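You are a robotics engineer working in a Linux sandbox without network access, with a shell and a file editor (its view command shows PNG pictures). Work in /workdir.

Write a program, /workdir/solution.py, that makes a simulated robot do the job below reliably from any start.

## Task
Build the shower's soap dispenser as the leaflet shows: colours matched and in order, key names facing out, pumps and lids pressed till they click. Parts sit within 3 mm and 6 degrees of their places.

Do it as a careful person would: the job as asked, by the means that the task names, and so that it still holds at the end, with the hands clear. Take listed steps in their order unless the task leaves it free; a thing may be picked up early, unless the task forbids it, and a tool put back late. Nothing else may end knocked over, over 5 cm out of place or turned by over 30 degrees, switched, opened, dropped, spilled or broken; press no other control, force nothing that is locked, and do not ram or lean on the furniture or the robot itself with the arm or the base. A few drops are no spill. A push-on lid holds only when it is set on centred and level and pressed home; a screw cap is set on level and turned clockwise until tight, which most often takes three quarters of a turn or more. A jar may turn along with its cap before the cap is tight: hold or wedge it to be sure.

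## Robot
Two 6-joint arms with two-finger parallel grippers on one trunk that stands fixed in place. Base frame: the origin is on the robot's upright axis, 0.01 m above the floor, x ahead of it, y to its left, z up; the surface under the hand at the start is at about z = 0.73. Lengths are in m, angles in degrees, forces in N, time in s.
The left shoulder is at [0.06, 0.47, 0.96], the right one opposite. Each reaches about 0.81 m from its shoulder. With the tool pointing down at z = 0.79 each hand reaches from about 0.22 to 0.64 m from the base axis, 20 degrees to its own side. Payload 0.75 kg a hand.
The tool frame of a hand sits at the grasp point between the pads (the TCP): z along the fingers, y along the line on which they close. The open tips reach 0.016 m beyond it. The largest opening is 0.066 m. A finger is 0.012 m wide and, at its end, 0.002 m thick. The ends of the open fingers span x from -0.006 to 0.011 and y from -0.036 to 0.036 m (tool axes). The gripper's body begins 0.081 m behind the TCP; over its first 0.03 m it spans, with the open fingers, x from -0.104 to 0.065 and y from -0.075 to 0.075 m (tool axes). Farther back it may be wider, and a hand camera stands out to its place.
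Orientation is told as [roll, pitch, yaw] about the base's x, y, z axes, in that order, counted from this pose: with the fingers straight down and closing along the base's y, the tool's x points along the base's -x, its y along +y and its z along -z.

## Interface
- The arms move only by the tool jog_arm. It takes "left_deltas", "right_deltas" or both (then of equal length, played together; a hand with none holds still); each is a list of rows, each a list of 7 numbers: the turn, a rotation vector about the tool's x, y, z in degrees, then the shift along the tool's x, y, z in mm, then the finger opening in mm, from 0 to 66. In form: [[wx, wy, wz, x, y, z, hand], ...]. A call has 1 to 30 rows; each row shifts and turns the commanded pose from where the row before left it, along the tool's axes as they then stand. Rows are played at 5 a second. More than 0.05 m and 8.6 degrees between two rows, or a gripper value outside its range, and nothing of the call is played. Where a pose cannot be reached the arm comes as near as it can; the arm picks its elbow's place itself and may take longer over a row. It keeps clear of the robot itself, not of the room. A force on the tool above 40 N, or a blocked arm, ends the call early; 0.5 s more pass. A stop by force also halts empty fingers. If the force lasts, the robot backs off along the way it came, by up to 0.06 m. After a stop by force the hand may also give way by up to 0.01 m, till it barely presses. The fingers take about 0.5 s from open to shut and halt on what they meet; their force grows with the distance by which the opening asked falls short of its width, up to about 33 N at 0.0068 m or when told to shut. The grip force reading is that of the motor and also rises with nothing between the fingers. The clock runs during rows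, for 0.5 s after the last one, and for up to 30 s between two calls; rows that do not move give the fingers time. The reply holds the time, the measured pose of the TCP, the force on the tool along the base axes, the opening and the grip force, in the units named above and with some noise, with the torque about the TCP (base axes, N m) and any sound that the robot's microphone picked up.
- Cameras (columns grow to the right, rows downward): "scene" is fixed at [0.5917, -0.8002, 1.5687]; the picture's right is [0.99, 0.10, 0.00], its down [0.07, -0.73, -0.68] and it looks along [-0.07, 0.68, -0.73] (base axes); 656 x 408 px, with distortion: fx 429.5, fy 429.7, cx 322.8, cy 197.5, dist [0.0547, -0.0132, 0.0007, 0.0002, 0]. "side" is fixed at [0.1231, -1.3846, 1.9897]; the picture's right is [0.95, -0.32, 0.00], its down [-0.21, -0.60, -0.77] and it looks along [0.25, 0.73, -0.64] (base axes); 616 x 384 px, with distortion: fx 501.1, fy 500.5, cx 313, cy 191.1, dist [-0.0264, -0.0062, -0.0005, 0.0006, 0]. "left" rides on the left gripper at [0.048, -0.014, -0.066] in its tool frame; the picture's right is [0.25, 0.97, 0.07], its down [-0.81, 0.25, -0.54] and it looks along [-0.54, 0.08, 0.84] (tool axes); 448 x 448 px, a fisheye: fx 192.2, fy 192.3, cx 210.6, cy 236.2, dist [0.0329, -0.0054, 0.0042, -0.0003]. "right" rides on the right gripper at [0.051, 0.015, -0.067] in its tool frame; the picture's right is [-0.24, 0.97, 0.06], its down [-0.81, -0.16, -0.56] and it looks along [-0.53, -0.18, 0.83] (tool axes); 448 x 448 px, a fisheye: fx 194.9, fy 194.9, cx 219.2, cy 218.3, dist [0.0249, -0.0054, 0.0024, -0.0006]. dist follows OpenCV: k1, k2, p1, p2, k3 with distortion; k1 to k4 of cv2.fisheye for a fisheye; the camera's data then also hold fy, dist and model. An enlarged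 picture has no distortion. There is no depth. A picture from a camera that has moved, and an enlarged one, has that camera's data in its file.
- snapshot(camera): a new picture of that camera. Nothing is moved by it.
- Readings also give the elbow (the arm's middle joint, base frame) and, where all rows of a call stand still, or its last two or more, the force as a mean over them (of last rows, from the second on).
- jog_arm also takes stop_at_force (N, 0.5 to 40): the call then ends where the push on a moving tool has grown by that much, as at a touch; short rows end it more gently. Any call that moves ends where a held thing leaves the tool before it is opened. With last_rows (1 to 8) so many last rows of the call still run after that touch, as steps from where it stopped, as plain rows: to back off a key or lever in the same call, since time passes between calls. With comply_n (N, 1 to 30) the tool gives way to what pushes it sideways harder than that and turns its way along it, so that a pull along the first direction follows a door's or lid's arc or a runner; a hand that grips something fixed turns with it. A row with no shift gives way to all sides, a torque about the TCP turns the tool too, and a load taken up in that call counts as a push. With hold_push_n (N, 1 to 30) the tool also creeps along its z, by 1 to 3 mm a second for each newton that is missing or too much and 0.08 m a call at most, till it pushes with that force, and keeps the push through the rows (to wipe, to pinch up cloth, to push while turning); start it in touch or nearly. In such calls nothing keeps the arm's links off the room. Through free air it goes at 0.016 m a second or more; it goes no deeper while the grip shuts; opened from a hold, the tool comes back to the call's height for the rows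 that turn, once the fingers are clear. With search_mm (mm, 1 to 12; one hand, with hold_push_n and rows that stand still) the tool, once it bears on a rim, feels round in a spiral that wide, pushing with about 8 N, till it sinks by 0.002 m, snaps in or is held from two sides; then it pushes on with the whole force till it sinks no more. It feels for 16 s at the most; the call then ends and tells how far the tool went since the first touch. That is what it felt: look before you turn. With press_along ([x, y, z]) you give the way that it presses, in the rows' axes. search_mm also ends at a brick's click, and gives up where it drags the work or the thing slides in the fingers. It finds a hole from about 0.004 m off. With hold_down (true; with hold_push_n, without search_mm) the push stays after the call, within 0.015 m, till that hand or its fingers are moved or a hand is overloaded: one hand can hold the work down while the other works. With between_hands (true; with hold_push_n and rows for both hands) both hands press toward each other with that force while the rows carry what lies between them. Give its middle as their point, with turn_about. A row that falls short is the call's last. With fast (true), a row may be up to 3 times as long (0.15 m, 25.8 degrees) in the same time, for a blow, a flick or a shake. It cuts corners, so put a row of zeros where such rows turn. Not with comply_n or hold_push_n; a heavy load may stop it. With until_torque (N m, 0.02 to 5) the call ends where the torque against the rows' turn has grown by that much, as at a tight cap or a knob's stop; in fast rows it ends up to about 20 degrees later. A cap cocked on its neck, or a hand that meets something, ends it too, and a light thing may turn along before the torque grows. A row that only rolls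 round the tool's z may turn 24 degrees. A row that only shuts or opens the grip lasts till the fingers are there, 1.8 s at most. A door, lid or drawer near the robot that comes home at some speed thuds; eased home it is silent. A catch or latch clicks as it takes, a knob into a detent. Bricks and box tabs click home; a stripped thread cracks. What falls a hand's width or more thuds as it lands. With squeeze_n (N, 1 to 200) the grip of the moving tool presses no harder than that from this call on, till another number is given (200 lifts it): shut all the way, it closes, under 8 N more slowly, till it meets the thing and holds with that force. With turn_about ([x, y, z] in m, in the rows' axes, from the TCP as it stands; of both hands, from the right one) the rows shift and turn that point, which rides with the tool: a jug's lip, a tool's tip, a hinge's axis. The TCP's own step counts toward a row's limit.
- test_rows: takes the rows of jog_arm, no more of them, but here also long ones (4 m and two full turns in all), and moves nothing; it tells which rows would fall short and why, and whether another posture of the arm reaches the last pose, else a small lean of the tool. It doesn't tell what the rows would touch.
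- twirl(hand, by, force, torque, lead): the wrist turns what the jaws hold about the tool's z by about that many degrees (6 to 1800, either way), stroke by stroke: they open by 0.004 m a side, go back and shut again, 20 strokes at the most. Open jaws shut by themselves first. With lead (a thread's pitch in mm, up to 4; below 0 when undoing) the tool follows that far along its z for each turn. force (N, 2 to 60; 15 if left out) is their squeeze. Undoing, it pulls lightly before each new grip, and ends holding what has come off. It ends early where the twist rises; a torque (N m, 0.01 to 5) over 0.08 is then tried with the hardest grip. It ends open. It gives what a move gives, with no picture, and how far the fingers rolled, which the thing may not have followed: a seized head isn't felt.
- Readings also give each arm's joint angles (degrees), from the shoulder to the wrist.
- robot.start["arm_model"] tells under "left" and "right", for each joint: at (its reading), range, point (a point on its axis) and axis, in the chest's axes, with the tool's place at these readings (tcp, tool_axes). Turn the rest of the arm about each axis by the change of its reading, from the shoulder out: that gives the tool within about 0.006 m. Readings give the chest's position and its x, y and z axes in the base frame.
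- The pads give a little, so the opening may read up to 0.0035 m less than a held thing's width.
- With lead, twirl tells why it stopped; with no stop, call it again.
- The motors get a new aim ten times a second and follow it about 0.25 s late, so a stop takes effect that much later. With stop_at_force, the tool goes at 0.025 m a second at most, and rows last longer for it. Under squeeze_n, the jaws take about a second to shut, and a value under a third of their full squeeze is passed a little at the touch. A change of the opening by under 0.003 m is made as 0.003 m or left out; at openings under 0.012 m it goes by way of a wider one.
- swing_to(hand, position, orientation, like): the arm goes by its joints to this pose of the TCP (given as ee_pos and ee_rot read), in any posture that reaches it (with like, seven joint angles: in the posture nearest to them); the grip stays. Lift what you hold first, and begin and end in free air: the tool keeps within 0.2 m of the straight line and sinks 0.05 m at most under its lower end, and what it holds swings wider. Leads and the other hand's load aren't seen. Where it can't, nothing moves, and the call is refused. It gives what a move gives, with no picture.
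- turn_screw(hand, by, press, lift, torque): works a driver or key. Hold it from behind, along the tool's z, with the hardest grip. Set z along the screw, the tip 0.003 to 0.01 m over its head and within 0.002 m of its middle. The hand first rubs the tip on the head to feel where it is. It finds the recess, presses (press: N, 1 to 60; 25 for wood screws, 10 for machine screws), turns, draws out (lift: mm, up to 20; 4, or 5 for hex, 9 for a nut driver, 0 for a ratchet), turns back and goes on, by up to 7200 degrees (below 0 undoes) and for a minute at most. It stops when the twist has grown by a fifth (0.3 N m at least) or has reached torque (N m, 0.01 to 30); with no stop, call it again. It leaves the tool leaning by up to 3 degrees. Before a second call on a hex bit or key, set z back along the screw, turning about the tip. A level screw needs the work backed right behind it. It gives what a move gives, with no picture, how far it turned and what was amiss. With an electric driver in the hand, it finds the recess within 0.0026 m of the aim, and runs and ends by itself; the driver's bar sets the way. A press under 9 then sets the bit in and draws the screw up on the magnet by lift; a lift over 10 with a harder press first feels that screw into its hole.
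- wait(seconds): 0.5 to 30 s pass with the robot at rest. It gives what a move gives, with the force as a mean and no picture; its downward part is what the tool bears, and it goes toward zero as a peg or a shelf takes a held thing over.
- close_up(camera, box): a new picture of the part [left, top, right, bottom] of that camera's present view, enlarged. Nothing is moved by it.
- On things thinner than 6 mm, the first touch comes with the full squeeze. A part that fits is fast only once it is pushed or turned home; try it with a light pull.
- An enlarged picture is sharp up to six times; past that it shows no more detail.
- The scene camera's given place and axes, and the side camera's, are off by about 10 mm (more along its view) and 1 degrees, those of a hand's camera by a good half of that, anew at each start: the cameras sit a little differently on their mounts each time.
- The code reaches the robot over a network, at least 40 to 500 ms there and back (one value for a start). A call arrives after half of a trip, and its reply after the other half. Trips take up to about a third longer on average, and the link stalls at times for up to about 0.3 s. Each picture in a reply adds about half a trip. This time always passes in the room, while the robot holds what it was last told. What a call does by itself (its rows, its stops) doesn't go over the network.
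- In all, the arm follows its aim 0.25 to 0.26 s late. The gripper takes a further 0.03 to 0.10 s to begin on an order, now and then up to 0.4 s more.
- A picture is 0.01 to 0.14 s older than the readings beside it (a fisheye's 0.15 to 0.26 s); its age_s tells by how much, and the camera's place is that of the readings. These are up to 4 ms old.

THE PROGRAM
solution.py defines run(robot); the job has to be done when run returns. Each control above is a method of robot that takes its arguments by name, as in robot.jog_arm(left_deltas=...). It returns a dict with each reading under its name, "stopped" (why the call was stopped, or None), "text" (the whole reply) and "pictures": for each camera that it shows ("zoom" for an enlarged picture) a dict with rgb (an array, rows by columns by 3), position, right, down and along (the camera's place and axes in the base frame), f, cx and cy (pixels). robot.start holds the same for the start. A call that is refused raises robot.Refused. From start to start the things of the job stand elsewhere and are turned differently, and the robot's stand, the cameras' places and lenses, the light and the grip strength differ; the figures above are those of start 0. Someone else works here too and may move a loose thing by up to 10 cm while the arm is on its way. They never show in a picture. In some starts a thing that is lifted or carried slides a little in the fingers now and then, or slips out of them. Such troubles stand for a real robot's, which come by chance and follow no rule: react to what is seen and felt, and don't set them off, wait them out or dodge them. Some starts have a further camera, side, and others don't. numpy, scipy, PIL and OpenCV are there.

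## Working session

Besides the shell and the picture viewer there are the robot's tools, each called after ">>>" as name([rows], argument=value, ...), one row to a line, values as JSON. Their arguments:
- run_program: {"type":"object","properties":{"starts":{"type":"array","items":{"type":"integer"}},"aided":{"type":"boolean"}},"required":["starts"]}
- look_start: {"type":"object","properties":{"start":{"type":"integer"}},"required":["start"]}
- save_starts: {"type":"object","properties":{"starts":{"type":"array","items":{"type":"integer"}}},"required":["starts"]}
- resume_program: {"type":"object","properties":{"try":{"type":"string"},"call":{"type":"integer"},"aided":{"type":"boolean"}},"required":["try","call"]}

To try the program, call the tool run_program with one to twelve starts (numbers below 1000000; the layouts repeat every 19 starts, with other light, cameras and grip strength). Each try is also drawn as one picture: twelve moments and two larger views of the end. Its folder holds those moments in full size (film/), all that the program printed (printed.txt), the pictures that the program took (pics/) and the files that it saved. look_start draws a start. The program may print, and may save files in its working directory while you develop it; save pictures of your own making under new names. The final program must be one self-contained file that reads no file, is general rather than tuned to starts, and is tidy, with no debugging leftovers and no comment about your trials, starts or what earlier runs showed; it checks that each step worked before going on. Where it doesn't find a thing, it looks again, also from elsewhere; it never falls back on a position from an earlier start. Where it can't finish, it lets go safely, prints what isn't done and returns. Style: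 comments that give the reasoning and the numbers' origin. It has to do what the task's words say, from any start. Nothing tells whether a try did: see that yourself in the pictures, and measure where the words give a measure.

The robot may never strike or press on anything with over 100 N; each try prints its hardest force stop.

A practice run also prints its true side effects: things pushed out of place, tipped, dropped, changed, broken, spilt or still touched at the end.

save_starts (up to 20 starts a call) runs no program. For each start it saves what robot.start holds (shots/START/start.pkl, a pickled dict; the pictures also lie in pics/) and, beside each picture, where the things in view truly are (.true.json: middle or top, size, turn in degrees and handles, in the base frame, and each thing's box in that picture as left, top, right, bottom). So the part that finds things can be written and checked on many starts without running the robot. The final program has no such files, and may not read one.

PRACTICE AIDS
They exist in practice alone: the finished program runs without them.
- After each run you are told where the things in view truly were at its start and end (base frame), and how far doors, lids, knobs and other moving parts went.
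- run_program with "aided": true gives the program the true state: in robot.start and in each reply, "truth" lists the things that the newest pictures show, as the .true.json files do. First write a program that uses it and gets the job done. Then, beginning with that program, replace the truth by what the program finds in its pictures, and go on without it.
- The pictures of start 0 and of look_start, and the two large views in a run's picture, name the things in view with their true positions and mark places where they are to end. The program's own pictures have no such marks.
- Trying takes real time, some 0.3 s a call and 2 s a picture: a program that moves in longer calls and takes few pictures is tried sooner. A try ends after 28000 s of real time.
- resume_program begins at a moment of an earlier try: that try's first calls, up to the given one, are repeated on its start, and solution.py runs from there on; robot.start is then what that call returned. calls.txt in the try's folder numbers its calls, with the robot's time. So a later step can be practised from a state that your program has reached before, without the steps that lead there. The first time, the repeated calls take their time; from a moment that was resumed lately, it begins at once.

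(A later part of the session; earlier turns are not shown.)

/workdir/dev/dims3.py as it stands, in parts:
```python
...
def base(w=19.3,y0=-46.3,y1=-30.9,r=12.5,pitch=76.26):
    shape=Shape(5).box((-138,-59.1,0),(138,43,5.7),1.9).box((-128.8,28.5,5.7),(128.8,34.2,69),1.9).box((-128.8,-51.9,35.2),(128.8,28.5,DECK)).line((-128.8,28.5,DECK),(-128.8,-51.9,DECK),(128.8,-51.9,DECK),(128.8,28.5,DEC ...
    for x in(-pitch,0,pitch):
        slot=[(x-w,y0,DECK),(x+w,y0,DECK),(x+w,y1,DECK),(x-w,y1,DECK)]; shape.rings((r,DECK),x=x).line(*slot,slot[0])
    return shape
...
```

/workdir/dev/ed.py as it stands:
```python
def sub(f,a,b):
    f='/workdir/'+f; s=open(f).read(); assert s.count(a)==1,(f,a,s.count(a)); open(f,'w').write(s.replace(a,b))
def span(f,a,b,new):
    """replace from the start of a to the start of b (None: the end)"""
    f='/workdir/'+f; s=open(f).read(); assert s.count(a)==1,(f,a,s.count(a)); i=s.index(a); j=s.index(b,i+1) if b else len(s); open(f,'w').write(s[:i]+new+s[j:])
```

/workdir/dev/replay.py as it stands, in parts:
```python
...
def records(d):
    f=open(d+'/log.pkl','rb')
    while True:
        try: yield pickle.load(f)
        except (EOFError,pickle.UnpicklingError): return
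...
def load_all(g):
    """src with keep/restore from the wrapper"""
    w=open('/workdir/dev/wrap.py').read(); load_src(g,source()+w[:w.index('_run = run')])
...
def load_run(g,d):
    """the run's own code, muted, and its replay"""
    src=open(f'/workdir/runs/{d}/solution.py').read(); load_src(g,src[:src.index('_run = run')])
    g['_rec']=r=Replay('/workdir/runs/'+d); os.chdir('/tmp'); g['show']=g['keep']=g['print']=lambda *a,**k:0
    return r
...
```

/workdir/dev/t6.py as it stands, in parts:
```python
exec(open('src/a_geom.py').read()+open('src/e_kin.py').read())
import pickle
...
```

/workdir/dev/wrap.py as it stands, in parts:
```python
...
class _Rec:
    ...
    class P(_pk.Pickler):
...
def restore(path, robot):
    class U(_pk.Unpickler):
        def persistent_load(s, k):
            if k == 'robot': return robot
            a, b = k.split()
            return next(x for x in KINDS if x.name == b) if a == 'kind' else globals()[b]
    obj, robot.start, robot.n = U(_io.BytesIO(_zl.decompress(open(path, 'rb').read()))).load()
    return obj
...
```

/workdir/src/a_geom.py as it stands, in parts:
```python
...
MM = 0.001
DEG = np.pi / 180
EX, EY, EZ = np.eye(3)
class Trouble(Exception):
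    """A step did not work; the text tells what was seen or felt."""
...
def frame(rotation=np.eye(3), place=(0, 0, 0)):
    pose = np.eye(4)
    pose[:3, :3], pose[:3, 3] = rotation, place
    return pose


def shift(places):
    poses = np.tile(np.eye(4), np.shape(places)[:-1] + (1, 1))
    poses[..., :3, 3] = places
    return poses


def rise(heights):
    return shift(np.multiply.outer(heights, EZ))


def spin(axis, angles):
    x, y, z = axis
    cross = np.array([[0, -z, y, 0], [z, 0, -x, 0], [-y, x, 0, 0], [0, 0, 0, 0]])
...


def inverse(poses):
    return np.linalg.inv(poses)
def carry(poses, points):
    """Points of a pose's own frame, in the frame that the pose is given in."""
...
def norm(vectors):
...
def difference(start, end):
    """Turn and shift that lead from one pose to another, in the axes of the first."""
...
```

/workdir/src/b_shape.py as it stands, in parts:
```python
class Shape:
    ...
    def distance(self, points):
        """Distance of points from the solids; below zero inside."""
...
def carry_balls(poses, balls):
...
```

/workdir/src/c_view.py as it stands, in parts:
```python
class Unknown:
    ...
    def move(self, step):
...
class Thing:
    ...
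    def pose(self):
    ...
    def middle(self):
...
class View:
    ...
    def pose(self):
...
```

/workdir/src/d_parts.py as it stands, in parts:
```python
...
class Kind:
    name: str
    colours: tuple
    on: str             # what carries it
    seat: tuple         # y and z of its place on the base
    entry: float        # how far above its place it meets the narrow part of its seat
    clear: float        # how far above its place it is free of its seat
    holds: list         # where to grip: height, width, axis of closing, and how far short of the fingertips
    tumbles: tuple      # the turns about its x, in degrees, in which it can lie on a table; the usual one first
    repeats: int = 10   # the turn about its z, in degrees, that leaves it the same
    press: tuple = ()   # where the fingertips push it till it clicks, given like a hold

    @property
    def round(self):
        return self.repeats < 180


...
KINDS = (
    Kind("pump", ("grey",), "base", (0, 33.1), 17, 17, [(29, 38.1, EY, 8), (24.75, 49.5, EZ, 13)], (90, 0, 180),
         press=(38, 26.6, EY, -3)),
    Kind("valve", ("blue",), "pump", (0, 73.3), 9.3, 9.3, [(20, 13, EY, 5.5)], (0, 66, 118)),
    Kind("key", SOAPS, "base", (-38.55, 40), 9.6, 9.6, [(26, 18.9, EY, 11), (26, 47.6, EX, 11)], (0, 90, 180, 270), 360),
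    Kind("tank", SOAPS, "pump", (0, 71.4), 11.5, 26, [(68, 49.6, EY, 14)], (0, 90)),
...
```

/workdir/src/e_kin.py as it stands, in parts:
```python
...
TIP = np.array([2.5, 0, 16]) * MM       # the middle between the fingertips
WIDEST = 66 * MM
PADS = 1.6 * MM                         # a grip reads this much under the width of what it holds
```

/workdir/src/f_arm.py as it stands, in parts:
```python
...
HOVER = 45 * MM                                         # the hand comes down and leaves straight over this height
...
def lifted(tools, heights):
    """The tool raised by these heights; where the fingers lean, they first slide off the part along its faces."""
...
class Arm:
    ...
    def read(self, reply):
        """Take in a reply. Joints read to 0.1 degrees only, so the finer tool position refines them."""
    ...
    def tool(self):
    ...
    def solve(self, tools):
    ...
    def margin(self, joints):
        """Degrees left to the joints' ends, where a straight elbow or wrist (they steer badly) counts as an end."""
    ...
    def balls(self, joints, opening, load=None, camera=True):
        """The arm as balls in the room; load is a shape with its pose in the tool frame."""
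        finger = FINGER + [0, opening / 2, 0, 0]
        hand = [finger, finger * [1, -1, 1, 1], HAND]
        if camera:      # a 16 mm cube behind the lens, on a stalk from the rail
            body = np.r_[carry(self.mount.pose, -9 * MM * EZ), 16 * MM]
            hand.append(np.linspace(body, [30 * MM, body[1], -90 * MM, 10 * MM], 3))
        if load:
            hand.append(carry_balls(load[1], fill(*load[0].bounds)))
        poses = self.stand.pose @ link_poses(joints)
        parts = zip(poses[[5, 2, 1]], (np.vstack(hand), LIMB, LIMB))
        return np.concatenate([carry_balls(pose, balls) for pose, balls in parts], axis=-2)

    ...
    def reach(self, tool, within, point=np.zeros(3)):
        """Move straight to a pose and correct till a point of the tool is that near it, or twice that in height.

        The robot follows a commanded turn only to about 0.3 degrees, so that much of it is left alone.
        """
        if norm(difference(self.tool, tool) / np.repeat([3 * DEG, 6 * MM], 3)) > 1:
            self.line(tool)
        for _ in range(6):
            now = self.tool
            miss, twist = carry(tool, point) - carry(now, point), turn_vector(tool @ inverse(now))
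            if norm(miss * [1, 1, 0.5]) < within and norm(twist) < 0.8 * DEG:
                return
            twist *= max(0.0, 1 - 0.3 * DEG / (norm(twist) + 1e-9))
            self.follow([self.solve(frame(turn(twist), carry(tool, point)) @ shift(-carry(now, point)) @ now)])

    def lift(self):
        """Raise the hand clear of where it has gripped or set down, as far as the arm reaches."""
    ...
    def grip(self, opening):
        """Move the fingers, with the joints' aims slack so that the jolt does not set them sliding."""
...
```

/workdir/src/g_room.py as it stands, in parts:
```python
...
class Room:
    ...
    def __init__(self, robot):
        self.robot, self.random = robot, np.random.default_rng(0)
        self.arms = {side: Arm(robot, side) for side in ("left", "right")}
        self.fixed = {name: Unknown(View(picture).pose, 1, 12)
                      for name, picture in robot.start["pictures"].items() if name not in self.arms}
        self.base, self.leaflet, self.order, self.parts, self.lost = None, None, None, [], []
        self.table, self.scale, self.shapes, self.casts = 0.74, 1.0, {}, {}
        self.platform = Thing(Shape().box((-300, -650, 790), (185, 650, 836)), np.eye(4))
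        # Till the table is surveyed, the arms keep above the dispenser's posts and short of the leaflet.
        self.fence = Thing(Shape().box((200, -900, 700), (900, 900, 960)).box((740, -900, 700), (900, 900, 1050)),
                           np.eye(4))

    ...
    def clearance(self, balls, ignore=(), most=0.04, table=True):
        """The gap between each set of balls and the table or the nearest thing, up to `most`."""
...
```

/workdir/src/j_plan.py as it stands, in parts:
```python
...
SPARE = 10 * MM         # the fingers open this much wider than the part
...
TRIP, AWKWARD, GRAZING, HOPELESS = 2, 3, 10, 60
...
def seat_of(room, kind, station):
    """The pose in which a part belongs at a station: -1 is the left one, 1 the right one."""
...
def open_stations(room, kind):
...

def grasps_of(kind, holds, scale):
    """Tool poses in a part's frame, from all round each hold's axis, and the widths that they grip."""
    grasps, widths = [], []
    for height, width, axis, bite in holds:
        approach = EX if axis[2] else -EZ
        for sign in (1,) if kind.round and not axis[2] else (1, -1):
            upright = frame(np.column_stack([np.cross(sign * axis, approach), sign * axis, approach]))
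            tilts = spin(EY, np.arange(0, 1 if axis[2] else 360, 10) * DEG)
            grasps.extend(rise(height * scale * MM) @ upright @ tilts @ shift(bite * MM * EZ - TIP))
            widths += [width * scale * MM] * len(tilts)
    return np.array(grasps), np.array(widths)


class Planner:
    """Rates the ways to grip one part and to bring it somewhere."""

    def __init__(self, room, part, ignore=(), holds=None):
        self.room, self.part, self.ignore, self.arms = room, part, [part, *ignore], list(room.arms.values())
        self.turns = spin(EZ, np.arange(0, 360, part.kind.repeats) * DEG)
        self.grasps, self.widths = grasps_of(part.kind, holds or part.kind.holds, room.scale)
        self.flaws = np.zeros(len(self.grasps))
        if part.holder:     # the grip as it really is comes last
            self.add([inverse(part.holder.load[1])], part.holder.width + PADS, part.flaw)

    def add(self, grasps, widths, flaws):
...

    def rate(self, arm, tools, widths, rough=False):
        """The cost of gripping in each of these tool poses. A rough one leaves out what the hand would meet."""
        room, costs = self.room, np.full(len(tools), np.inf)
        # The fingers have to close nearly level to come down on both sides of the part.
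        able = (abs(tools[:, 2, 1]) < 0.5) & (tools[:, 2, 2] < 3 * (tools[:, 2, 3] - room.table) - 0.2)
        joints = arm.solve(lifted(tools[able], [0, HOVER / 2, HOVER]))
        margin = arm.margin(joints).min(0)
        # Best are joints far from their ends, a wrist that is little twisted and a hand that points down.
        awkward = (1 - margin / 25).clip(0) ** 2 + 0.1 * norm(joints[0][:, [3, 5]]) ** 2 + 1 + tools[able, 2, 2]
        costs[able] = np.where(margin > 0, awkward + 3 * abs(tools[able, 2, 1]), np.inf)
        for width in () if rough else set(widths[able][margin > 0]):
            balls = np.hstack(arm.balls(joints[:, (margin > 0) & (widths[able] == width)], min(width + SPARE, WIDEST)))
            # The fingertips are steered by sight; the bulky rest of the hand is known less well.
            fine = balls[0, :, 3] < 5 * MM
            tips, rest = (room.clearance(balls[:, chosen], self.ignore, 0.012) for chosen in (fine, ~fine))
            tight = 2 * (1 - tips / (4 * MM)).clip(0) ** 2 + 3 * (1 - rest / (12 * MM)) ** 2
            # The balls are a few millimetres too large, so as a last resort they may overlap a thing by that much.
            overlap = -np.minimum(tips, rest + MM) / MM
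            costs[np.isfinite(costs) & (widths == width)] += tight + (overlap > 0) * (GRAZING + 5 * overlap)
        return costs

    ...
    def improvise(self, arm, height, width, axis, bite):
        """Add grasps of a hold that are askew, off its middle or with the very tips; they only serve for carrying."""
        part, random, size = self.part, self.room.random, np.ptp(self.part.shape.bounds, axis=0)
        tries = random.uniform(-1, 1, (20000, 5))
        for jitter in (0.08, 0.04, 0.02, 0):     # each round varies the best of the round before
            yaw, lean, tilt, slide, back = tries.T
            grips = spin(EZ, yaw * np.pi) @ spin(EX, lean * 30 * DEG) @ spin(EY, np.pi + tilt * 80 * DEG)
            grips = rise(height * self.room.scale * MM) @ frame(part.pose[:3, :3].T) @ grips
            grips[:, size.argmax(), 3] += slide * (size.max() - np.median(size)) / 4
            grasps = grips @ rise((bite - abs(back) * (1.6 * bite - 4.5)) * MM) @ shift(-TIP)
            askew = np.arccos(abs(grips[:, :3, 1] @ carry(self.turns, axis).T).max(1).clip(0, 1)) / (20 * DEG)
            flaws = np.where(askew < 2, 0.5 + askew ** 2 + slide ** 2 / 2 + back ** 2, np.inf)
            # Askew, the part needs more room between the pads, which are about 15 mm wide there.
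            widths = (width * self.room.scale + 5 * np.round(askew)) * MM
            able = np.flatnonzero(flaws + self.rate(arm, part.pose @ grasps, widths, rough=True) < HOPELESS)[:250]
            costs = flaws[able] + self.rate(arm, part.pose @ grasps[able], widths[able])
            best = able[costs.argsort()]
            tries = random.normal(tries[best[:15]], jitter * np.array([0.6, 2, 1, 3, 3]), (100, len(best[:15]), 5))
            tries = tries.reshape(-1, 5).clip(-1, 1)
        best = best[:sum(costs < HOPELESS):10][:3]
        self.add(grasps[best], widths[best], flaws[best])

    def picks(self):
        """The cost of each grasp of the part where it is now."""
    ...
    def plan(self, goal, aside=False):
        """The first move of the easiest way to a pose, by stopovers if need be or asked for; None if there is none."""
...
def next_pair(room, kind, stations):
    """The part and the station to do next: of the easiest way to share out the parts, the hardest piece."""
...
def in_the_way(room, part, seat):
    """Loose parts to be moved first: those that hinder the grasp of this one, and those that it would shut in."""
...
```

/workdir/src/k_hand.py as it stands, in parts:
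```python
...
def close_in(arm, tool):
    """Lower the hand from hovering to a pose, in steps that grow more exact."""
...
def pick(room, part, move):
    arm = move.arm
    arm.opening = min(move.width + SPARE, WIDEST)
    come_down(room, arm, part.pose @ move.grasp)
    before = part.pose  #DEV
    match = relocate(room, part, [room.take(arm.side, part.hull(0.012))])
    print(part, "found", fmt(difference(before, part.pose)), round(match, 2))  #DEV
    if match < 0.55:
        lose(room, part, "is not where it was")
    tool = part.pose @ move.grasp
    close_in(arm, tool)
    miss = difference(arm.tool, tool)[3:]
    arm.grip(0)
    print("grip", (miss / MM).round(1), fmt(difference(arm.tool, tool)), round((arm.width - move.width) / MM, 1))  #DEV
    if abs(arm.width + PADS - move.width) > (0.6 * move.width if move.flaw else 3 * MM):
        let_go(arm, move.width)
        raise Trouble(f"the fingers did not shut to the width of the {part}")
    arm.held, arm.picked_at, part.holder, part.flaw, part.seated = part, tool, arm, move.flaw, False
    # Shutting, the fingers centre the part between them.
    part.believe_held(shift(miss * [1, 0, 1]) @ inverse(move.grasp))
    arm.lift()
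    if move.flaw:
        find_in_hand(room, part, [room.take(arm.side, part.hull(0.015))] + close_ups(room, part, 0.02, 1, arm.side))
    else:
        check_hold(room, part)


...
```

View /workdir/runs/043_start161/film.png

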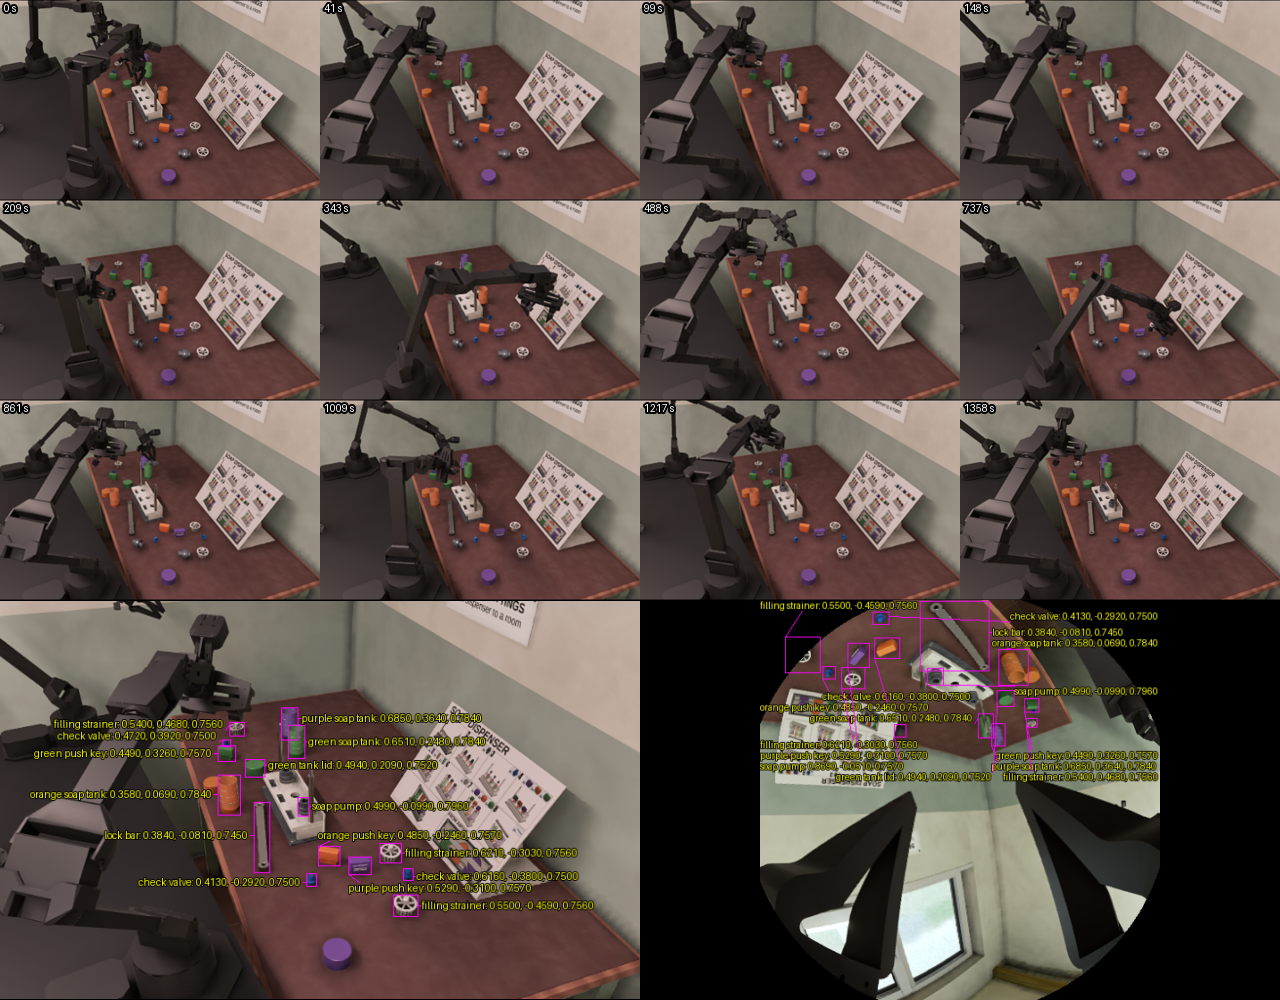

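```bash
cd /workdir/dev; cat > t67.py <<'E'
from replay import *
d='043_start161'
r=load_run(globals(),d); room=restore(f'/workdir/runs/{d}/state_160.z',r); arm=room.arms['left']
P('mount told',(arm.mount.prior[:3,3]/MM).round(1),'fitted',(arm.mount.pose[:3,3]/MM).round(1),'scale',room.scale,'base',room.base.pose[:3,3])
for i,(n,k,rep) in enumerate(records('/workdir/runs/'+d)):
    if i in (163,166,168,171,174,177,180,184,188,189,194,195,196,287,289,290,291,292,293,294,301,303,306,310,315,320,323,324) and 'left_ee_pos' in rep:
        arm.read(rep); b=arm.balls(arm.joints,arm.width)
        g=room.base.shape.distance(carry(inverse(room.base.pose),b[:,:3]))-b[:,3]; j=g.argmin()
        post=carry(inverse(arm.tool)@room.base.pose,np.array([[-120.1,0,z] for z in (100,140,182,201)])*room.scale*MM)/MM
        P(i,arm.force,(arm.force@arm.tool[:3,:3]).round(),rep['left_torque'],'gap',round(g[j]/MM,1),'ball',(carry(inverse(arm.tool),b[j,:3])/MM).round(),round(b[j,3]/MM),'post',*post[[0,2]].round())
    if i>330: break
E
python3 t67.py | sed 's/  */ /g; s/\[ /[/g; s/\. / /g'
```

```text
mount told [50.3 -20.7 -66.6] fitted [45 -19.7 -60.6] scale 1.0160445234241817 base [0.51072551 -0.0236357 0.73541927]
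163 [0.9 -1.4 3 ] [-3 -2 -1.] [0.1, 0.18, 0.09] gap 6.3 ball [50 -21 -68.] 16 post [107 28 -26.] [64 -6 -89.]
166 [-1.2 0.7 5.9] [-2 -2 -5.] [0.46, 0.69, 0.02] gap 5.8 ball [50 -21 -68.] 16 post [78 -2 -72.] [35 -36 -134.]
168 [21.6 -14 -0.3] [-20 -1 16.] [0.39, 0.67, -0.05] gap 5.6 ball [50 -21 -68.] 16 post [79 -2 -72.] [34 -36 -134.]
171 [20.8 -12.6 9.6] [-25 -4 7.] [0.82, 1.51, 0.1] gap 5.6 ball [50 -21 -68.] 16 post [78 -2 -72.] [34 -37 -134.]
174 [29.7 -19.4 12.1] [-35 -7 12.] [1.15, 2.12, 0.24] gap 5.3 ball [50 -21 -68.] 16 post [78 -2 -72.] [34 -37 -134.]
177 [30 -18.4 11.3] [-35 -5 12.] [1.17, 2.05, 0.02] gap 5.5 ball [50 -21 -68.] 16 post [62 -14 -94.] [18 -48 -156.]
180 [30.6 -19.4 11 ] [-35 -5 13.] [1.23, 2.06, 0.04] gap 5.5 ball [50 -21 -68.] 16 post [62 -14 -94.] [18 -48 -156.]
184 [26.6 -12.1 10.3] [-30 -1 8.] [0.87, 1.7, -0.26] gap -2.9 ball [50 -21 -68.] 16 post [53 -19 -107.] [8 -53 -169.]
188 [18.1 -9.9 12.6] [-24 -4 2.] [1.05, 1.79, -0.13] gap -3.3 ball [50 -21 -68.] 16 post [53 -19 -108.] [9 -53 -170.]
189 [-3.2 1.7 2.8] [1 -1 -4.] [0.03, -0.01, 0.04] gap 1.9 ball [50 -21 -68.] 16 post [62 -15 -102.] [17 -49 -163.]
194 [1 0.3 -3.6] [1 2 3.] [-0.06, -0.06, -0.04] gap 6.0 ball [50 -21 -68.] 16 post [86 -2 -65.] [42 -37 -126.]
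195 [8.6 -5.5 -0.8] [-8 0 7.] [-0.02, 0.08, -0.04] gap 6.3 ball [50 -21 -68.] 16 post [86 -2 -66.] [41 -37 -127.]
196 [-6.3 2.7 -3.1] [7 1 -1.] [-0.03, -0.16, 0.19] gap 5.2 ball [50 -21 -68.] 16 post [101 17 -38.] [60 -21 -100.]
287 [-9.1 6.3 1.8] [8 -1 -8.] [0.01, 0.09, 0.12] gap 1.5 ball [4 -3 -127.] 29 post [69 4 -81.] [25 -32 -142.]
289 [20.4 -15.5 -5.8] [-17 2 20.] [0.24, 0.31, -0.16] gap 0.6 ball [4 -3 -127.] 29 post [68 4 -82.] [23 -33 -142.]
290 [24.6 -19.8 -6.9] [-21 2 24.] [0.28, 0.53, -0.09] gap 0.2 ball [4 -3 -127.] 29 post [68 4 -82.] [23 -32 -141.]
291 [23.8 -19.7 -8.6] [-19 2 25.] [0.21, 0.33, -0.11] gap -0.2 ball [4 -3 -127.] 29 post [68 4 -82.] [23 -32 -141.]
292 [26.6 -21.3 -1.5] [-26 -1 22.] [0.78, 0.97, -0.31] gap 0.0 ball [4 -3 -127.] 29 post [68 4 -82.] [23 -33 -141.]
293 [18 -15.6 -4.3] [-16 0 18.] [0.27, 0.33, -0.19] gap 0.2 ball [4 -3 -127.] 29 post [68 4 -82.] [23 -33 -141.]
294 [1.9 -1.9 -2.5] [-1 1 4.] [-0.07, 0.0, -0.16] gap 0.2 ball [4 -3 -127.] 29 post [69 4 -82.] [23 -32 -141.]
301 [7.6 -4.9 7 ] [-11 -3 0.] [0.58, 0.79, -0.09] gap 7.1 ball [50 -21 -68.] 16 post [77 6 -72.] [34 -34 -131.]
303 [2.9 -4 9.3] [-8 -6 -3.] [0.79, 0.97, -0.01] gap 7.1 ball [50 -21 -68.] 16 post [76 5 -73.] [33 -35 -132.]
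306 [19.2 -13.2 9.2] [-24 -4 7.] [1.07, 1.49, -0.26] gap 6.5 ball [4 -3 -127.] 29 post [73 4 -77.] [30 -36 -136.]
310 [10.9 -8.6 12.3] [-17 -6 -1.] [1.36, 1.56, -0.31] gap 2.6 ball [4 -3 -127.] 29 post [56 -5 -98.] [14 -45 -157.]
315 [2.6 -8.3 1.1] [-5 -5 5.] [0.33, 0.14, 0.31] gap -3.8 ball [4 -3 -127.] 29 post [45 -7 -105.] [5 -46 -167.]
320 [-2.4 -2.7 8.1] [-3 -7 -5.] [0.16, 0.37, 0.47] gap -1.0 ball [12 -38 -32.] 10 post [44 -13 -113.] [2 -53 -173.]
323 [-4 -4.7 8.7] [-2 -10 -4.] [0.25, 0.4, 0.79] gap -1.0 ball [12 -38 -32.] 10 post [44 -13 -113.] [2 -53 -173.]
324 [3.7 -2.7 -1 ] [-3 0 3.] [0.01, -0.02, -0.01] gap -0.3 ball [4 -3 -127.] 29 post [45 -12 -112.] [3 -51 -171.]
```

View /workdir/pics/a161.png

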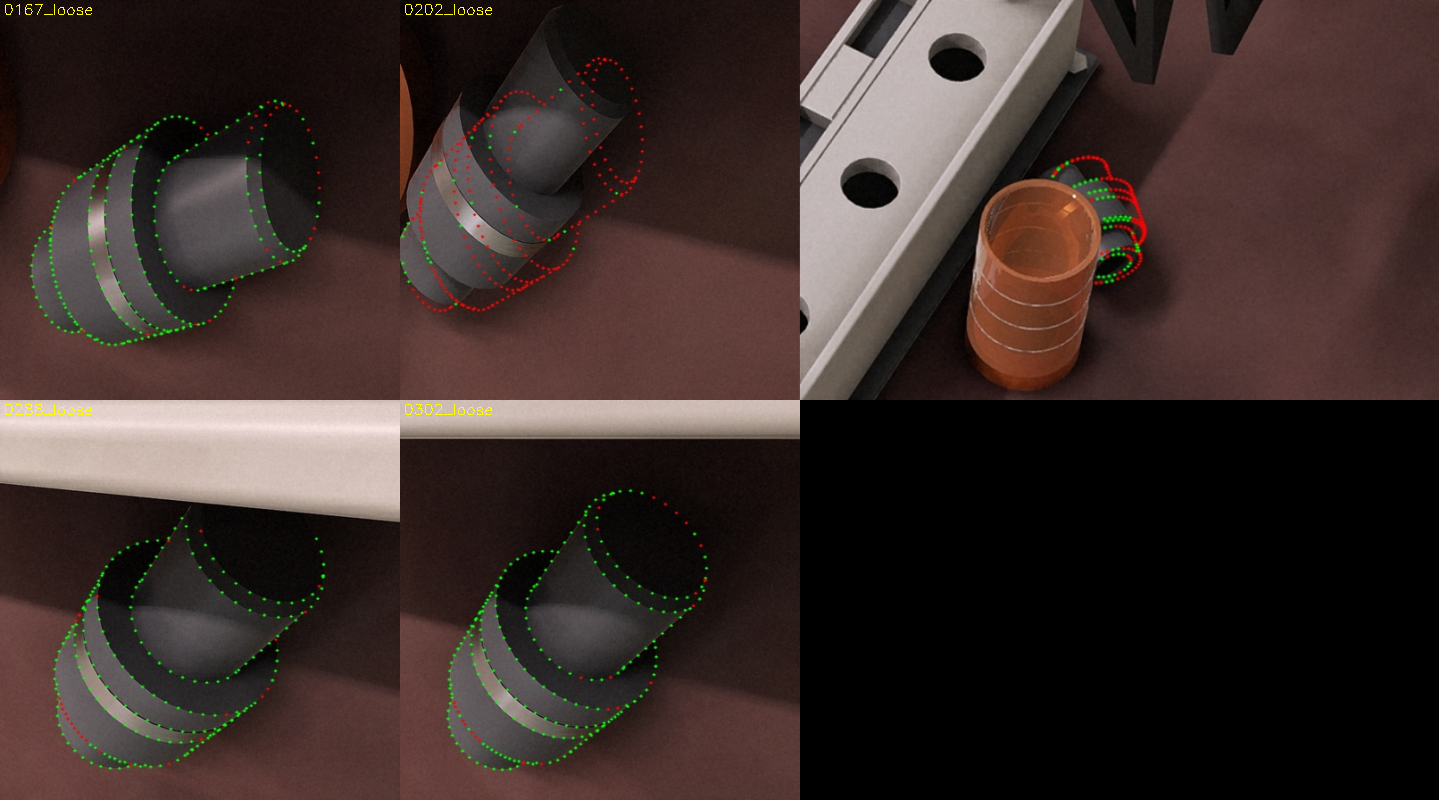

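```bash
cd /workdir/dev; cat > t68.py <<'E'
from replay import *
import re
A=[]
for d in sorted(glob.glob('/workdir/runs/'+sys.argv[1]+'_*')):
    out=open(d+'/out.txt').read().splitlines()
    touch={int(l.split()[0])+k for l in out if re.match(r'\d+ +(lower|press)',l) for k in (0,1)}
    hits=[]
    for i,(n,k,r) in enumerate(records(d)):
        if n=='jog_arm' and isinstance(r,dict) and i not in touch:
            s='left' if 'left_deltas' in k else 'right'; f=np.linalg.norm(r[s+'_wrist_force']); e=r[s+'_joint angles'][3]-11.2; A.append((f,e))
            if f>19: hits.append(f'{i}:{f:.0f}/e{e:.0f}')
    P(d[-12:],*hits)
A=np.array(A); P(len(A),np.percentile(A[:,0],[50,90,99,99.9]).round(1))
E
(python3 t68.py 043 > /tmp/a.txt & python3 t68.py 041 >/tmp/b.txt; wait); (python3 t68.py 037 >> /tmp/a.txt & python3 t68.py 035 >>/tmp/b.txt; wait); cat /tmp/a.txt /tmp/b.txt | cut -c1-420; df -h /workdir | tail -1
```

```text
043_start158
043_start159
043_start161 168:26/e30 170:24/e30 171:26/e31 172:23/e31 173:23/e31 174:37/e30 175:21/e29 176:33/e30 177:37/e30 178:29/e30 179:35/e30 180:38/e30 181:27/e30 182:21/e29 183:33/e29 184:31/e30 185:30/e30 186:23/e29 187:23/e29 188:24/e29 289:26/e30 290:32/e31 291:32/e31 292:34/e31 293:24/e31 306:25/e28 307:37/e28 308:35/e28 309:35/e28 311:20/e27
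043_start162
043_start163
043_start166
043_start171
043_start175
043_start179
043_start183
043_start184
6469 [ 5.  10.9 15.5 34.5]
037_start150
037_start151
037_start152
037_start153
037_start154 850:20/e60 851:22/e60 852:24/e60 853:25/e60 856:24/e59 857:26/e60 858:28/e60 859:23/e60 860:25/e60 861:26/e60 862:29/e60 865:25/e59 866:27/e60 867:26/e60 868:22/e60 869:21/e60 870:22/e60 871:21/e60 876:26/e60 877:27/e61 878:26/e62 879:20/e62 880:19/e61 881:20/e61 882:23/e61 883:22/e61 884:27/e61 885:25/e61 886:23/e61 887:24/e61 888:27/e61 889:24/e61 892:26/e61 893:25/e61 894:21/e61 895:23/e62 896:21/e61 
037_start155
037_start156 778:20/e50 779:20/e50 780:21/e50 783:24/e50 784:22/e50 785:23/e50 786:23/e50 787:24/e50 788:22/e50 789:20/e50 792:22/e49 793:24/e49 794:26/e50 795:24/e49 796:26/e50 797:21/e50 798:21/e50 804:23/e52 805:23/e51 806:26/e51 807:24/e52 808:24/e52 809:24/e52 810:25/e51 811:27/e51 812:27/e52 813:23/e52 814:20/e52 815:22/e52 816:22/e52 819:25/e52 820:22/e52 821:22/e52 822:22/e52 823:25/e52 824:24/e52 825:24/e52 
037_start157
037_start160
037_start164
037_start165 789:20/e50 790:20/e50 791:21/e50 792:23/e49 793:23/e49 796:23/e49 797:25/e49 798:27/e50 799:24/e50 800:26/e50 801:23/e50 802:23/e50 805:26/e49 806:26/e49 807:26/e50 808:26/e50 809:21/e49 810:25/e49 811:23/e50 817:26/e51 818:23/e51 819:23/e51 820:23/e52 821:24/e51 822:26/e52 823:24/e51 824:28/e52 825:26/e52 826:25/e52 827:23/e52 828:24/e52 829:22/e52 832:24/e51 833:26/e51 834:25/e52 835:26/e52 836:22/e51 
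6839 [ 5.1 12.3 26.1 28.7]
041_start128
041_start129
041_start130
041_start131
041_start132
041_start133
041_start134
041_start135
041_start136
041_start137
041_start138
6939 [ 4.8 10.6 13.9 15.4]
035_start139
035_start140
035_start141
035_start142
035_start143
035_start144
035_start145
035_start146
035_start147
035_start148
035_start149
6371 [ 4.9 10.7 14.4 16.5]
/dev/vda        252G   22G   60G  27% /
```

```bash
cd /workdir; cp -r src dev/src_bak5; cd dev; python3 - <<'E'
from ed import *
# camera
sub('src/f_arm.py','''        if camera:      # a 16 mm cube behind the lens, on a stalk from the rail
            body = np.r_[carry(self.mount.pose, -9 * MM * EZ), 16 * MM]
            hand.append(np.linspace(body, [30 * MM, body[1], -90 * MM, 10 * MM], 3))
''','''        if camera:      # a box behind the lens, on a stalk from the rail
            front, back = carry_balls(self.mount.pose, np.array([(0, 0, -9, 16), (0, 0, -20, 20)]) * MM)
            hand += [front, np.linspace(back, [30 * MM, back[1] / 2, -90 * MM, 14 * MM], 3)]
''')
sub('src/f_arm.py','''        for _ in range(6):
            now = self.tool
''','''        for _ in range(6):
            if norm(self.force) > 20:       # the joints' friction alone reads less than that
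                self.grip(self.opening)
                self.lift()
                raise Trouble(f"the {self.side} hand has met something")
            now = self.tool
''')
sub('src/g_room.py','''        self.table, self.scale, self.shapes, self.casts = 0.74, 1.0, {}, {}
''','''        self.table, self.scale, self.shapes, self.casts = 0.74, 1.0, {}, {}
        self.failed = []        # tool poses in which a grip did not work
''')
sub('src/j_plan.py','''        for width in () if rough else''','''        for failed in room.failed:
            costs += AWKWARD * (1 - norm(difference(failed, tools) / np.repeat([30 * DEG, 0.05], 3))).clip(0)
        for width in () if rough else''')
sub('src/k_hand.py','''    tool = part.pose @ move.grasp
    close_in(arm, tool)
''','''    tool = part.pose @ move.grasp
    room.failed.append(tool)        # till it has worked
    close_in(arm, tool)
''')
sub('src/k_hand.py','''    arm.held, arm.picked_at, part.holder''','''    room.failed.pop()
    arm.held, arm.picked_at, part.holder''')
# flange
sub('src/d_parts.py','''    press: tuple = ()   # where the fingertips push it till it clicks, given like a hold
''','''    press: tuple = ()   # where the fingertips push it till it clicks, given like a hold
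    flange: float = 0   # the top of a flange that the pads must not catch when they grip above it
''')
sub('src/d_parts.py','''[(20, 13, EY, 5.5)], (0, 66, 118)),''','''[(20, 13, EY, 5.5), (10.25, 23.2, EY, 5)], (0, 66, 118),
         flange=11.2),''')
span('src/j_plan.py','def grasps_of','class Planner','''def over_flange(kind, height, grasps, scale):
    """Grasps at a height, raised till the pads' corners clear a flange below by 3.3 mm, and which of them still hold."""
    lifts = np.zeros(len(grasps))
    if height > kind.flange > 0:
        lifts = ((kind.flange + 3.3) * scale * MM - carry(grasps, PAD_CORNERS)[..., 2].min(1)).clip(0)
    return rise(lifts) @ grasps, lifts < 3 * MM


def grasps_of(kind, holds, scale):
    """Tool poses in a part's frame, from all round each hold's axis, and the widths that they grip."""
    grasps, widths = [], []
    for height, width, axis, bite in holds:
        approach = EX if axis[2] else -EZ
        for sign in (1,) if kind.round and not axis[2] else (1, -1):
            upright = frame(np.column_stack([np.cross(sign * axis, approach), sign * axis, approach]))
            tilts = spin(EY, np.arange(0, 1 if axis[2] else 360, 10) * DEG)
            poses = rise(height * scale * MM) @ upright @ tilts @ shift(bite * MM * EZ - TIP)
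            poses, holding = over_flange(kind, height, poses, scale)
            grasps.extend(poses[holding])
            widths += [width * scale * MM] * holding.sum()
    return np.array(grasps), np.array(widths)


''')
sub('src/j_plan.py','''            askew = np.arccos(''','''            grasps, holding = over_flange(part.kind, height, grasps, self.room.scale)
            askew = np.arccos(''')
sub('src/j_plan.py','np.where(askew < 2, ','np.where(holding & (askew < 2), ')
sub('src/e_kin.py','''WIDEST = 66 * MM
''','''PAD_CORNERS = np.array([(-9, 0, 0), (13, 0, 0), (-3, 0, 16), (8, 0, 16)]) * MM
WIDEST = 66 * MM
''')
E
cat > t69.py <<'E'
from replay import *
load_all(globals()); os.chdir('/tmp'); show=keep=lambda *a,**k:0
g,w=grasps_of(KINDS[1],KINDS[1].holds,1.0)
P([(round(np.degrees(np.arctan2(x[0,2],-x[2,2]))),round(carry(x,TIP-5.5*MM*EZ)[2]/MM,1)) for x,k in zip(g,w) if k<.015])
class R: Refused=Exception
for d,n,k in (('043_start161',160,0),('043_start161',202,0),('043_start171',578,1),('043_start171',838,1),('043_start171',961,1),('041_start128',523,1)):
    room=restore(f'/workdir/runs/{d}/state_{n}.z',R()); room.failed=[]; kind=KINDS[k]
    part,station=next_pair(room,kind,open_stations(room,kind)); seat=seat_of(room,kind,station)
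    P(d,n,part,part.middle.round(3),[str(o) for o in in_the_way(room,part,seat)])
    m=Planner(room,part).plan(seat); P('   goal tumble',round(np.degrees(np.arccos(m.goal[2,2].clip(-1,1)))),'width',round(m.width/MM,1),'flaw',m.flaw,'lean',round(np.degrees(np.arccos(-(part.pose@m.grasp)[2,2]))))
E
python3 t69.py
```

```text
[(0, 20.0), (-10, 20.9), (-20, 21.5), (-30, 22.0), (-40, 22.2), (-50, 22.2), (-60, 22.0), (-70, 21.7), (70, 21.5), (60, 22.0), (50, 22.2), (40, 22.2), (30, 22.0), (20, 21.5), (10, 20.9)]
043_start161 160 grey pump [ 0.476 -0.432  0.755] ['grey pump']
plan grey pump 3.9 moves 1 right grip 31 [0.4 1.5]
   goal tumble 0 width 38.7 flaw 0.0 lean 40
043_start161 202 grey pump [ 0.476 -0.432  0.755] []
plan grey pump 3.9 moves 1 right grip 31 [0.4 1.5]
   goal tumble 0 width 38.7 flaw 0.0 lean 40
043_start171 578 blue valve [ 0.745 -0.31   0.741] []
plan blue valve 3.3 moves 1 right grip 11 [0.8 0.5]
   goal tumble 0 width 12.9 flaw 0.0 lean 40
043_start171 838 blue valve [ 0.479 -0.377  0.739] []
plan blue valve 5.7 moves 2 right grip 42 [0.2 0.4]
   goal tumble 66 width 23.0 flaw 0.0 lean 28
043_start171 961 blue valve [ 0.383 -0.079  0.739] []
plan blue valve 6.1 moves 1 right grip 22 [1.8 2.3]
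   goal tumble 0 width 23.0 flaw 0.0 lean 47
041_start128 523 blue valve [ 0.476 -0.099  0.741] []
plan blue valve 8.2 moves 2 right grip 27 [1.7 0.9]
   goal tumble 66 width 24.2 flaw 0.0 lean 8
```

```bash
cd /workdir/dev; python3 - <<'E'
from ed import *
span('src/j_plan.py','def over_flange','class Planner','')
span('src/j_plan.py','        self.grasps, self.widths = grasps_of','        if part.holder:     # the grip','''        self.grasps, self.widths, self.flaws = np.zeros((0, 4, 4)), [], []
        for hold in holds or part.kind.holds:
            self.add_plain(*hold)
''')
sub('src/j_plan.py','''    def rate(self, arm, tools''','''    def add_plain(self, height, width, axis, bite):
        """Add the grasps from all round a hold's axis."""
        approach, mm = EX if axis[2] else -EZ, self.room.scale * MM
        tilts = spin(EY, np.arange(0, 1 if axis[2] else 360, 10) * DEG)
        for sign in (1,) if self.part.kind.round and not axis[2] else (1, -1):
            upright = frame(np.column_stack([np.cross(sign * axis, approach), sign * axis, approach]), height * mm * EZ)
            grasps, flaws = self.mind_flange(height, upright @ tilts @ shift(bite * MM * EZ - TIP))
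            able = flaws < HOPELESS
            self.add(grasps[able], [width * mm] * able.sum(), flaws[able])

    def mind_flange(self, height, grasps):
        """Grasps at a height, raised till the pads' corners clear a flange below by 3.3 mm, and their flaws."""
        flange = self.part.kind.flange
        lowest = carry(grasps, PAD_CORNERS)[..., 2].min(1)
        lifts = (height > flange > 0) * ((flange + 3.3) * self.room.scale * MM - lowest).clip(0)
        # Raised far, the pads have too little to hold. On the flange itself, they would be in the way at the seat.
        return rise(lifts) @ grasps, np.where(lifts < 3 * MM, 0.5 * (height < flange), HOPELESS)

    def rate(self, arm, tools''')
sub('src/j_plan.py','''            grasps, holding = over_flange(part.kind, height, grasps, self.room.scale)
''','''            grasps, flaws = self.mind_flange(height, grasps)
''')
sub('src/j_plan.py','flaws = np.where(holding & (askew < 2), ','flaws += np.where(askew < 2, ')
E
cat > t69.py <<'E'
from replay import *
load_all(globals()); os.chdir('/tmp'); show=keep=lambda *a,**k:0
class R: Refused=Exception
for d,n,k in (('043_start161',160,0),('043_start171',578,1),('043_start171',838,1),('043_start171',961,1),('041_start128',523,1)):
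    room=restore(f'/workdir/runs/{d}/state_{n}.z',R()); room.failed=[]; kind=KINDS[k]
    part,station=next_pair(room,kind,open_stations(room,kind)); seat=seat_of(room,kind,station)
    w=list(in_the_way(room,part,seat)); P(d,n,part,part.middle.round(3),[str(o) for o in w])
    for o in w:
        Planner(room,o).plan(seat_of(room,o.kind,0),True); P('  alone',Planner(room,o,room.loose).picks().reshape(2,-1).min(1).round(1),'plain',Planner(room,o).picks().reshape(2,-1).min(1).round(1))
    m=Planner(room,part).plan(seat); P('   goal tumble',round(np.degrees(np.arccos(m.goal[2,2].clip(-1,1)))),'width',round(m.width/MM,1),'flaw',m.flaw,'lean',round(np.degrees(np.arccos(-(part.pose@m.grasp)[2,2]))))
E
python3 t69.py; for s in 104 123 142; do for r in ../runs/*_start$s; do echo $r; grep -m3 "plan" $r/out.txt; done; done
```

```text
043_start161 160 grey pump [ 0.476 -0.432  0.755] ['grey pump']
plan grey pump 19.1 moves 2 left grip 38 [11.1  1.9]
  alone [31.3 60. ] plain [10.7 60. ]
plan grey pump 3.9 moves 1 right grip 31 [0.4 1.5]
   goal tumble 0 width 38.7 flaw 0.0 lean 40
043_start171 578 blue valve [ 0.745 -0.31   0.741] []
plan blue valve 3.3 moves 1 right grip 11 [0.8 0.5]
   goal tumble 0 width 12.9 flaw 0.0 lean 40
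043_start171 838 blue valve [ 0.479 -0.377  0.739] []
plan blue valve 6.2 moves 2 right grip 42 [0.7 0.4]
   goal tumble 66 width 23.0 flaw 0.5 lean 28
043_start171 961 blue valve [ 0.383 -0.079  0.739] []
plan blue valve 6.8 moves 2 right grip 24 [1.1 0.3]
   goal tumble 66 width 23.0 flaw 0.5 lean 27
041_start128 523 blue valve [ 0.476 -0.099  0.741] []
plan blue valve 8.7 moves 2 right grip 27 [2.2 0.9]
   goal tumble 66 width 24.2 flaw 0.5 lean 8
../runs/028_start104
163 plan grey pump 3.8 moves 1 right grip 31 [0.5 1.3]
219 plan grey pump 4.2 moves 1 right grip 32 [1.1 1.1]
283 plan grey pump 3.5 moves 1 right grip 31 [0.3 1.2]
../runs/030_start123
161 plan grey pump 16.5 moves 2 left grip 38 [9.3 0.6]
176 plan orange tank 5.7 moves 2 right grip 33 [0.7 0.3]
215 plan grey pump 44.3 moves 2 left grip 38 [36.5  1.3]
../runs/035_start142
161 plan grey pump 29.2 moves 2 left grip 38 [21.6  1.3]
183 plan grey pump 7.2 moves 2 left grip 38 [0.  0.3]
198 plan grey pump 3.8 moves 1 right grip 31 [0.5 1.3]
```

```bash
cd /workdir/dev; cat > t70.py <<'E'
from replay import *
import time
load_all(globals()); os.chdir('/tmp'); show=keep=lambda *a,**k:0
class R: Refused=Exception
def build_(pl,tries,height,width,axis,bite):
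    part=pl.part; size=np.ptp(part.shape.bounds,axis=0)
    yaw, lean, tilt, slide, back = tries.T
    grips = spin(EZ, yaw * np.pi) @ spin(EX, lean * 30 * DEG) @ spin(EY, np.pi + tilt * 80 * DEG)
    grips = rise(height * pl.room.scale * MM) @ frame(part.pose[:3, :3].T) @ grips
    grips[:, size.argmax(), 3] += slide * (size.max() - np.median(size)) / 4
    grasps = grips @ rise((bite - abs(back) * (1.6 * bite - 4.5)) * MM) @ shift(-TIP)
    askew = np.arccos(abs(grips[:, :3, 1] @ carry(pl.turns, axis).T).max(1).clip(0, 1)) / (20 * DEG)
    flaws = np.where(askew < 2, 0.5 + askew ** 2 + slide ** 2 / 2 + back ** 2, np.inf)
    return grasps,(width * pl.room.scale + 5 * np.round(askew)) * MM,flaws,askew
for d,n in (('043_start161',160),('035_start142',161)):
    room=restore(f'/workdir/runs/{d}/state_{n}.z',R()); room.failed=[]
    part=min(room.loose,key=lambda p:norm(p.middle[:2]-[.609,.031])); pl=Planner(room,part,room.loose)
    P(d,'in base',(carry(inverse(room.base.pose),part.middle)/MM).round(),'axis',(room.base.pose[:3,:3].T@part.pose[:3,2]).round(2))
    t=time.time(); P([round(Planner(room,part,room.loose).picks().min(),1) for _ in range(6)],(time.time()-t)/6)
    for arm in pl.arms:
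      for hold in part.kind.holds:
        tries=room.random.uniform(-1,1,(200000,5)); g,w,f,a=build_(pl,tries,*hold)
        able=np.flatnonzero(f+pl.rate(arm,part.pose@g,w,True)<60); N=len(able); able=able[:8000]
        c=np.concatenate([f[i]+pl.rate(arm,part.pose@g[i],w[i]) for i in np.array_split(able,20)])
        P(arm.side,hold[1],N,(c<20).sum())
        for i in c.argsort()[:4]:
            j=able[i]; q=arm.solve(lifted(part.pose@g[j],[0,HOVER/2,HOVER])); b=np.vstack(arm.balls(q,w[j]+SPARE))
            P('  ',c[i].round(1),(tries[j]*[180,30,80,1,1]).round(1),'askew',round(a[j]*20),'margin',arm.margin(q).round(),'gap',(room.clearance(b,room.loose)/MM).round(1))
E
python3 t70.py | sed 's/  */ /g'
```

```text
043_start161 in base [-68. 90. 19.] axis [ 0.77 0.64 -0. ]
[10.0, 11.7, 11.1, 22.3, 21.5, 24.2] 0.9667949676513672
left 38.1 12992 1
 10.4 [-20. -27.9 -28.6 -0.2 1. ] askew 34 margin [1. 5. 7.] gap -0.3
 43.3 [-26.4 -27.7 -32.1 -0.8 0.1] askew 28 margin [0. 3. 6.] gap -4.6
 43.4 [141.2 26.6 35.4 -0.4 0.9] askew 18 margin [0. 3. 5.] gap -5.3
 43.5 [-24.6 -29.6 -35.2 0.9 0.8] askew 29 margin [4. 7. 9.] gap -5.0
left 49.5 1799 0
 85.7 [ -7.1 -8.3 -35.9 0.3 -0.8] askew 39 margin [2. 4. 7.] gap -12.3
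 85.9 [ -1.9 -12.5 -33.3 -0.2 0.5] askew 35 margin [0. 4. 6.] gap -12.5
 86.9 [172.8 3.9 41.4 -0.3 -0.8] askew 39 margin [3. 6. 8.] gap -12.6
 87.8 [-179.8 9.5 36.4 -0.7 0.8] askew 32 margin [2. 5. 7.] gap -13.1
right 38.1 7 0
 129.2 [ 76.5 -29.3 -43.3 0.5 -0.9] askew 38 margin [0. 5. 7.] gap -18.9
 177.2 [-103.4 29.9 46.7 -0.6 0.9] askew 38 margin [1. 5. 6.] gap -26.1
 186.7 [-105. 29.5 48.7 -0.5 -0.8] askew 39 margin [1. 3. 5.] gap -27.5
 230.8 [ 74.9 -29.5 -52.6 -0.3 0.7] askew 39 margin [1. 4. 5.] gap -34.0
right 49.5 1156 0
 109.6 [ 3.4 29.5 -41.4 -0.1 0.9] askew 40 margin [0. 4. 7.] gap -15.6
 114.2 [ 19.8 28.1 -42.3 0.8 0.9] askew 30 margin [1. 4. 7.] gap -16.8
 117.5 [ 63. -14.7 -47.8 0.9 0.9] askew 35 margin [0. 4. 6.] gap -17.5
 119.9 [ 60.3 -16.4 -51.6 1. -0.8] askew 33 margin [2. 4. 5.] gap -18.5
035_start142 in base [-66. 92. 19.] axis [0.77 0.64 0. ]
[10.3, 9.6, 21.6, 22.3, 29.5, 9.8] 0.8593319654464722
left 38.1 12497 0
 28.6 [146. 29.5 34.4 -0.5 0.9] askew 21 margin [1. 4. 5.] gap -2.5
 45.0 [-20.5 -26. -29.5 0.1 -0.6] askew 34 margin [0. 3. 6.] gap -5.3
 48.5 [-22.5 -28.8 -31.5 0.4 0.8] askew 31 margin [2. 5. 7.] gap -5.9
 50.1 [139.8 19.1 36.9 0.9 -0.7] askew 17 margin [1. 3. 5.] gap -6.6
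left 49.5 1629 0
 85.0 [ -2.8 -12.6 -31.6 -0.4 -0.9] askew 36 margin [1. 4. 6.] gap -12.3
 88.6 [177.6 7.9 39.9 -0.8 -0.9] askew 35 margin [3. 6. 9.] gap -12.8
 90.9 [ 0.9 -15.2 -31.4 0.7 1. ] askew 34 margin [1. 4. 6.] gap -13.5
 91.5 [-167.2 20.4 25.7 -0.6 0.8] askew 27 margin [1. 5. 7.] gap -13.4
right 38.1 16 0
 152.9 [-102.2 29. 41. 0.8 0.9] askew 37 margin [1. 5. 7.] gap -22.6
 165.8 [-104.8 28.8 42.5 -0.9 -0.8] askew 39 margin [1. 5. 7.] gap -24.5
 177.4 [ 79.8 -29.5 -42.6 1. -0.9] askew 35 margin [0. 5. 7.] gap -26.4
 181.9 [ 74.5 -29.3 -49.7 -0.8 -0.5] askew 40 margin [1. 3. 5.] gap -26.6
right 49.5 1526 0
 93.5 [ 23.8 17.9 -44. -0.5 -1. ] askew 19 margin [0. 3. 6.] gap -13.9
 94.4 [ 23.1 16.3 -44.1 0.4 1. ] askew 18 margin [0. 3. 6.] gap -14.1
 97.0 [ 26.3 19.3 -44.5 -0.3 -1. ] askew 20 margin [1. 4. 6.] gap -14.5
 101.6 [ 22.1 24.7 -44.3 -0.7 -0.9] askew 26 margin [1. 4. 7.] gap -15.0
```

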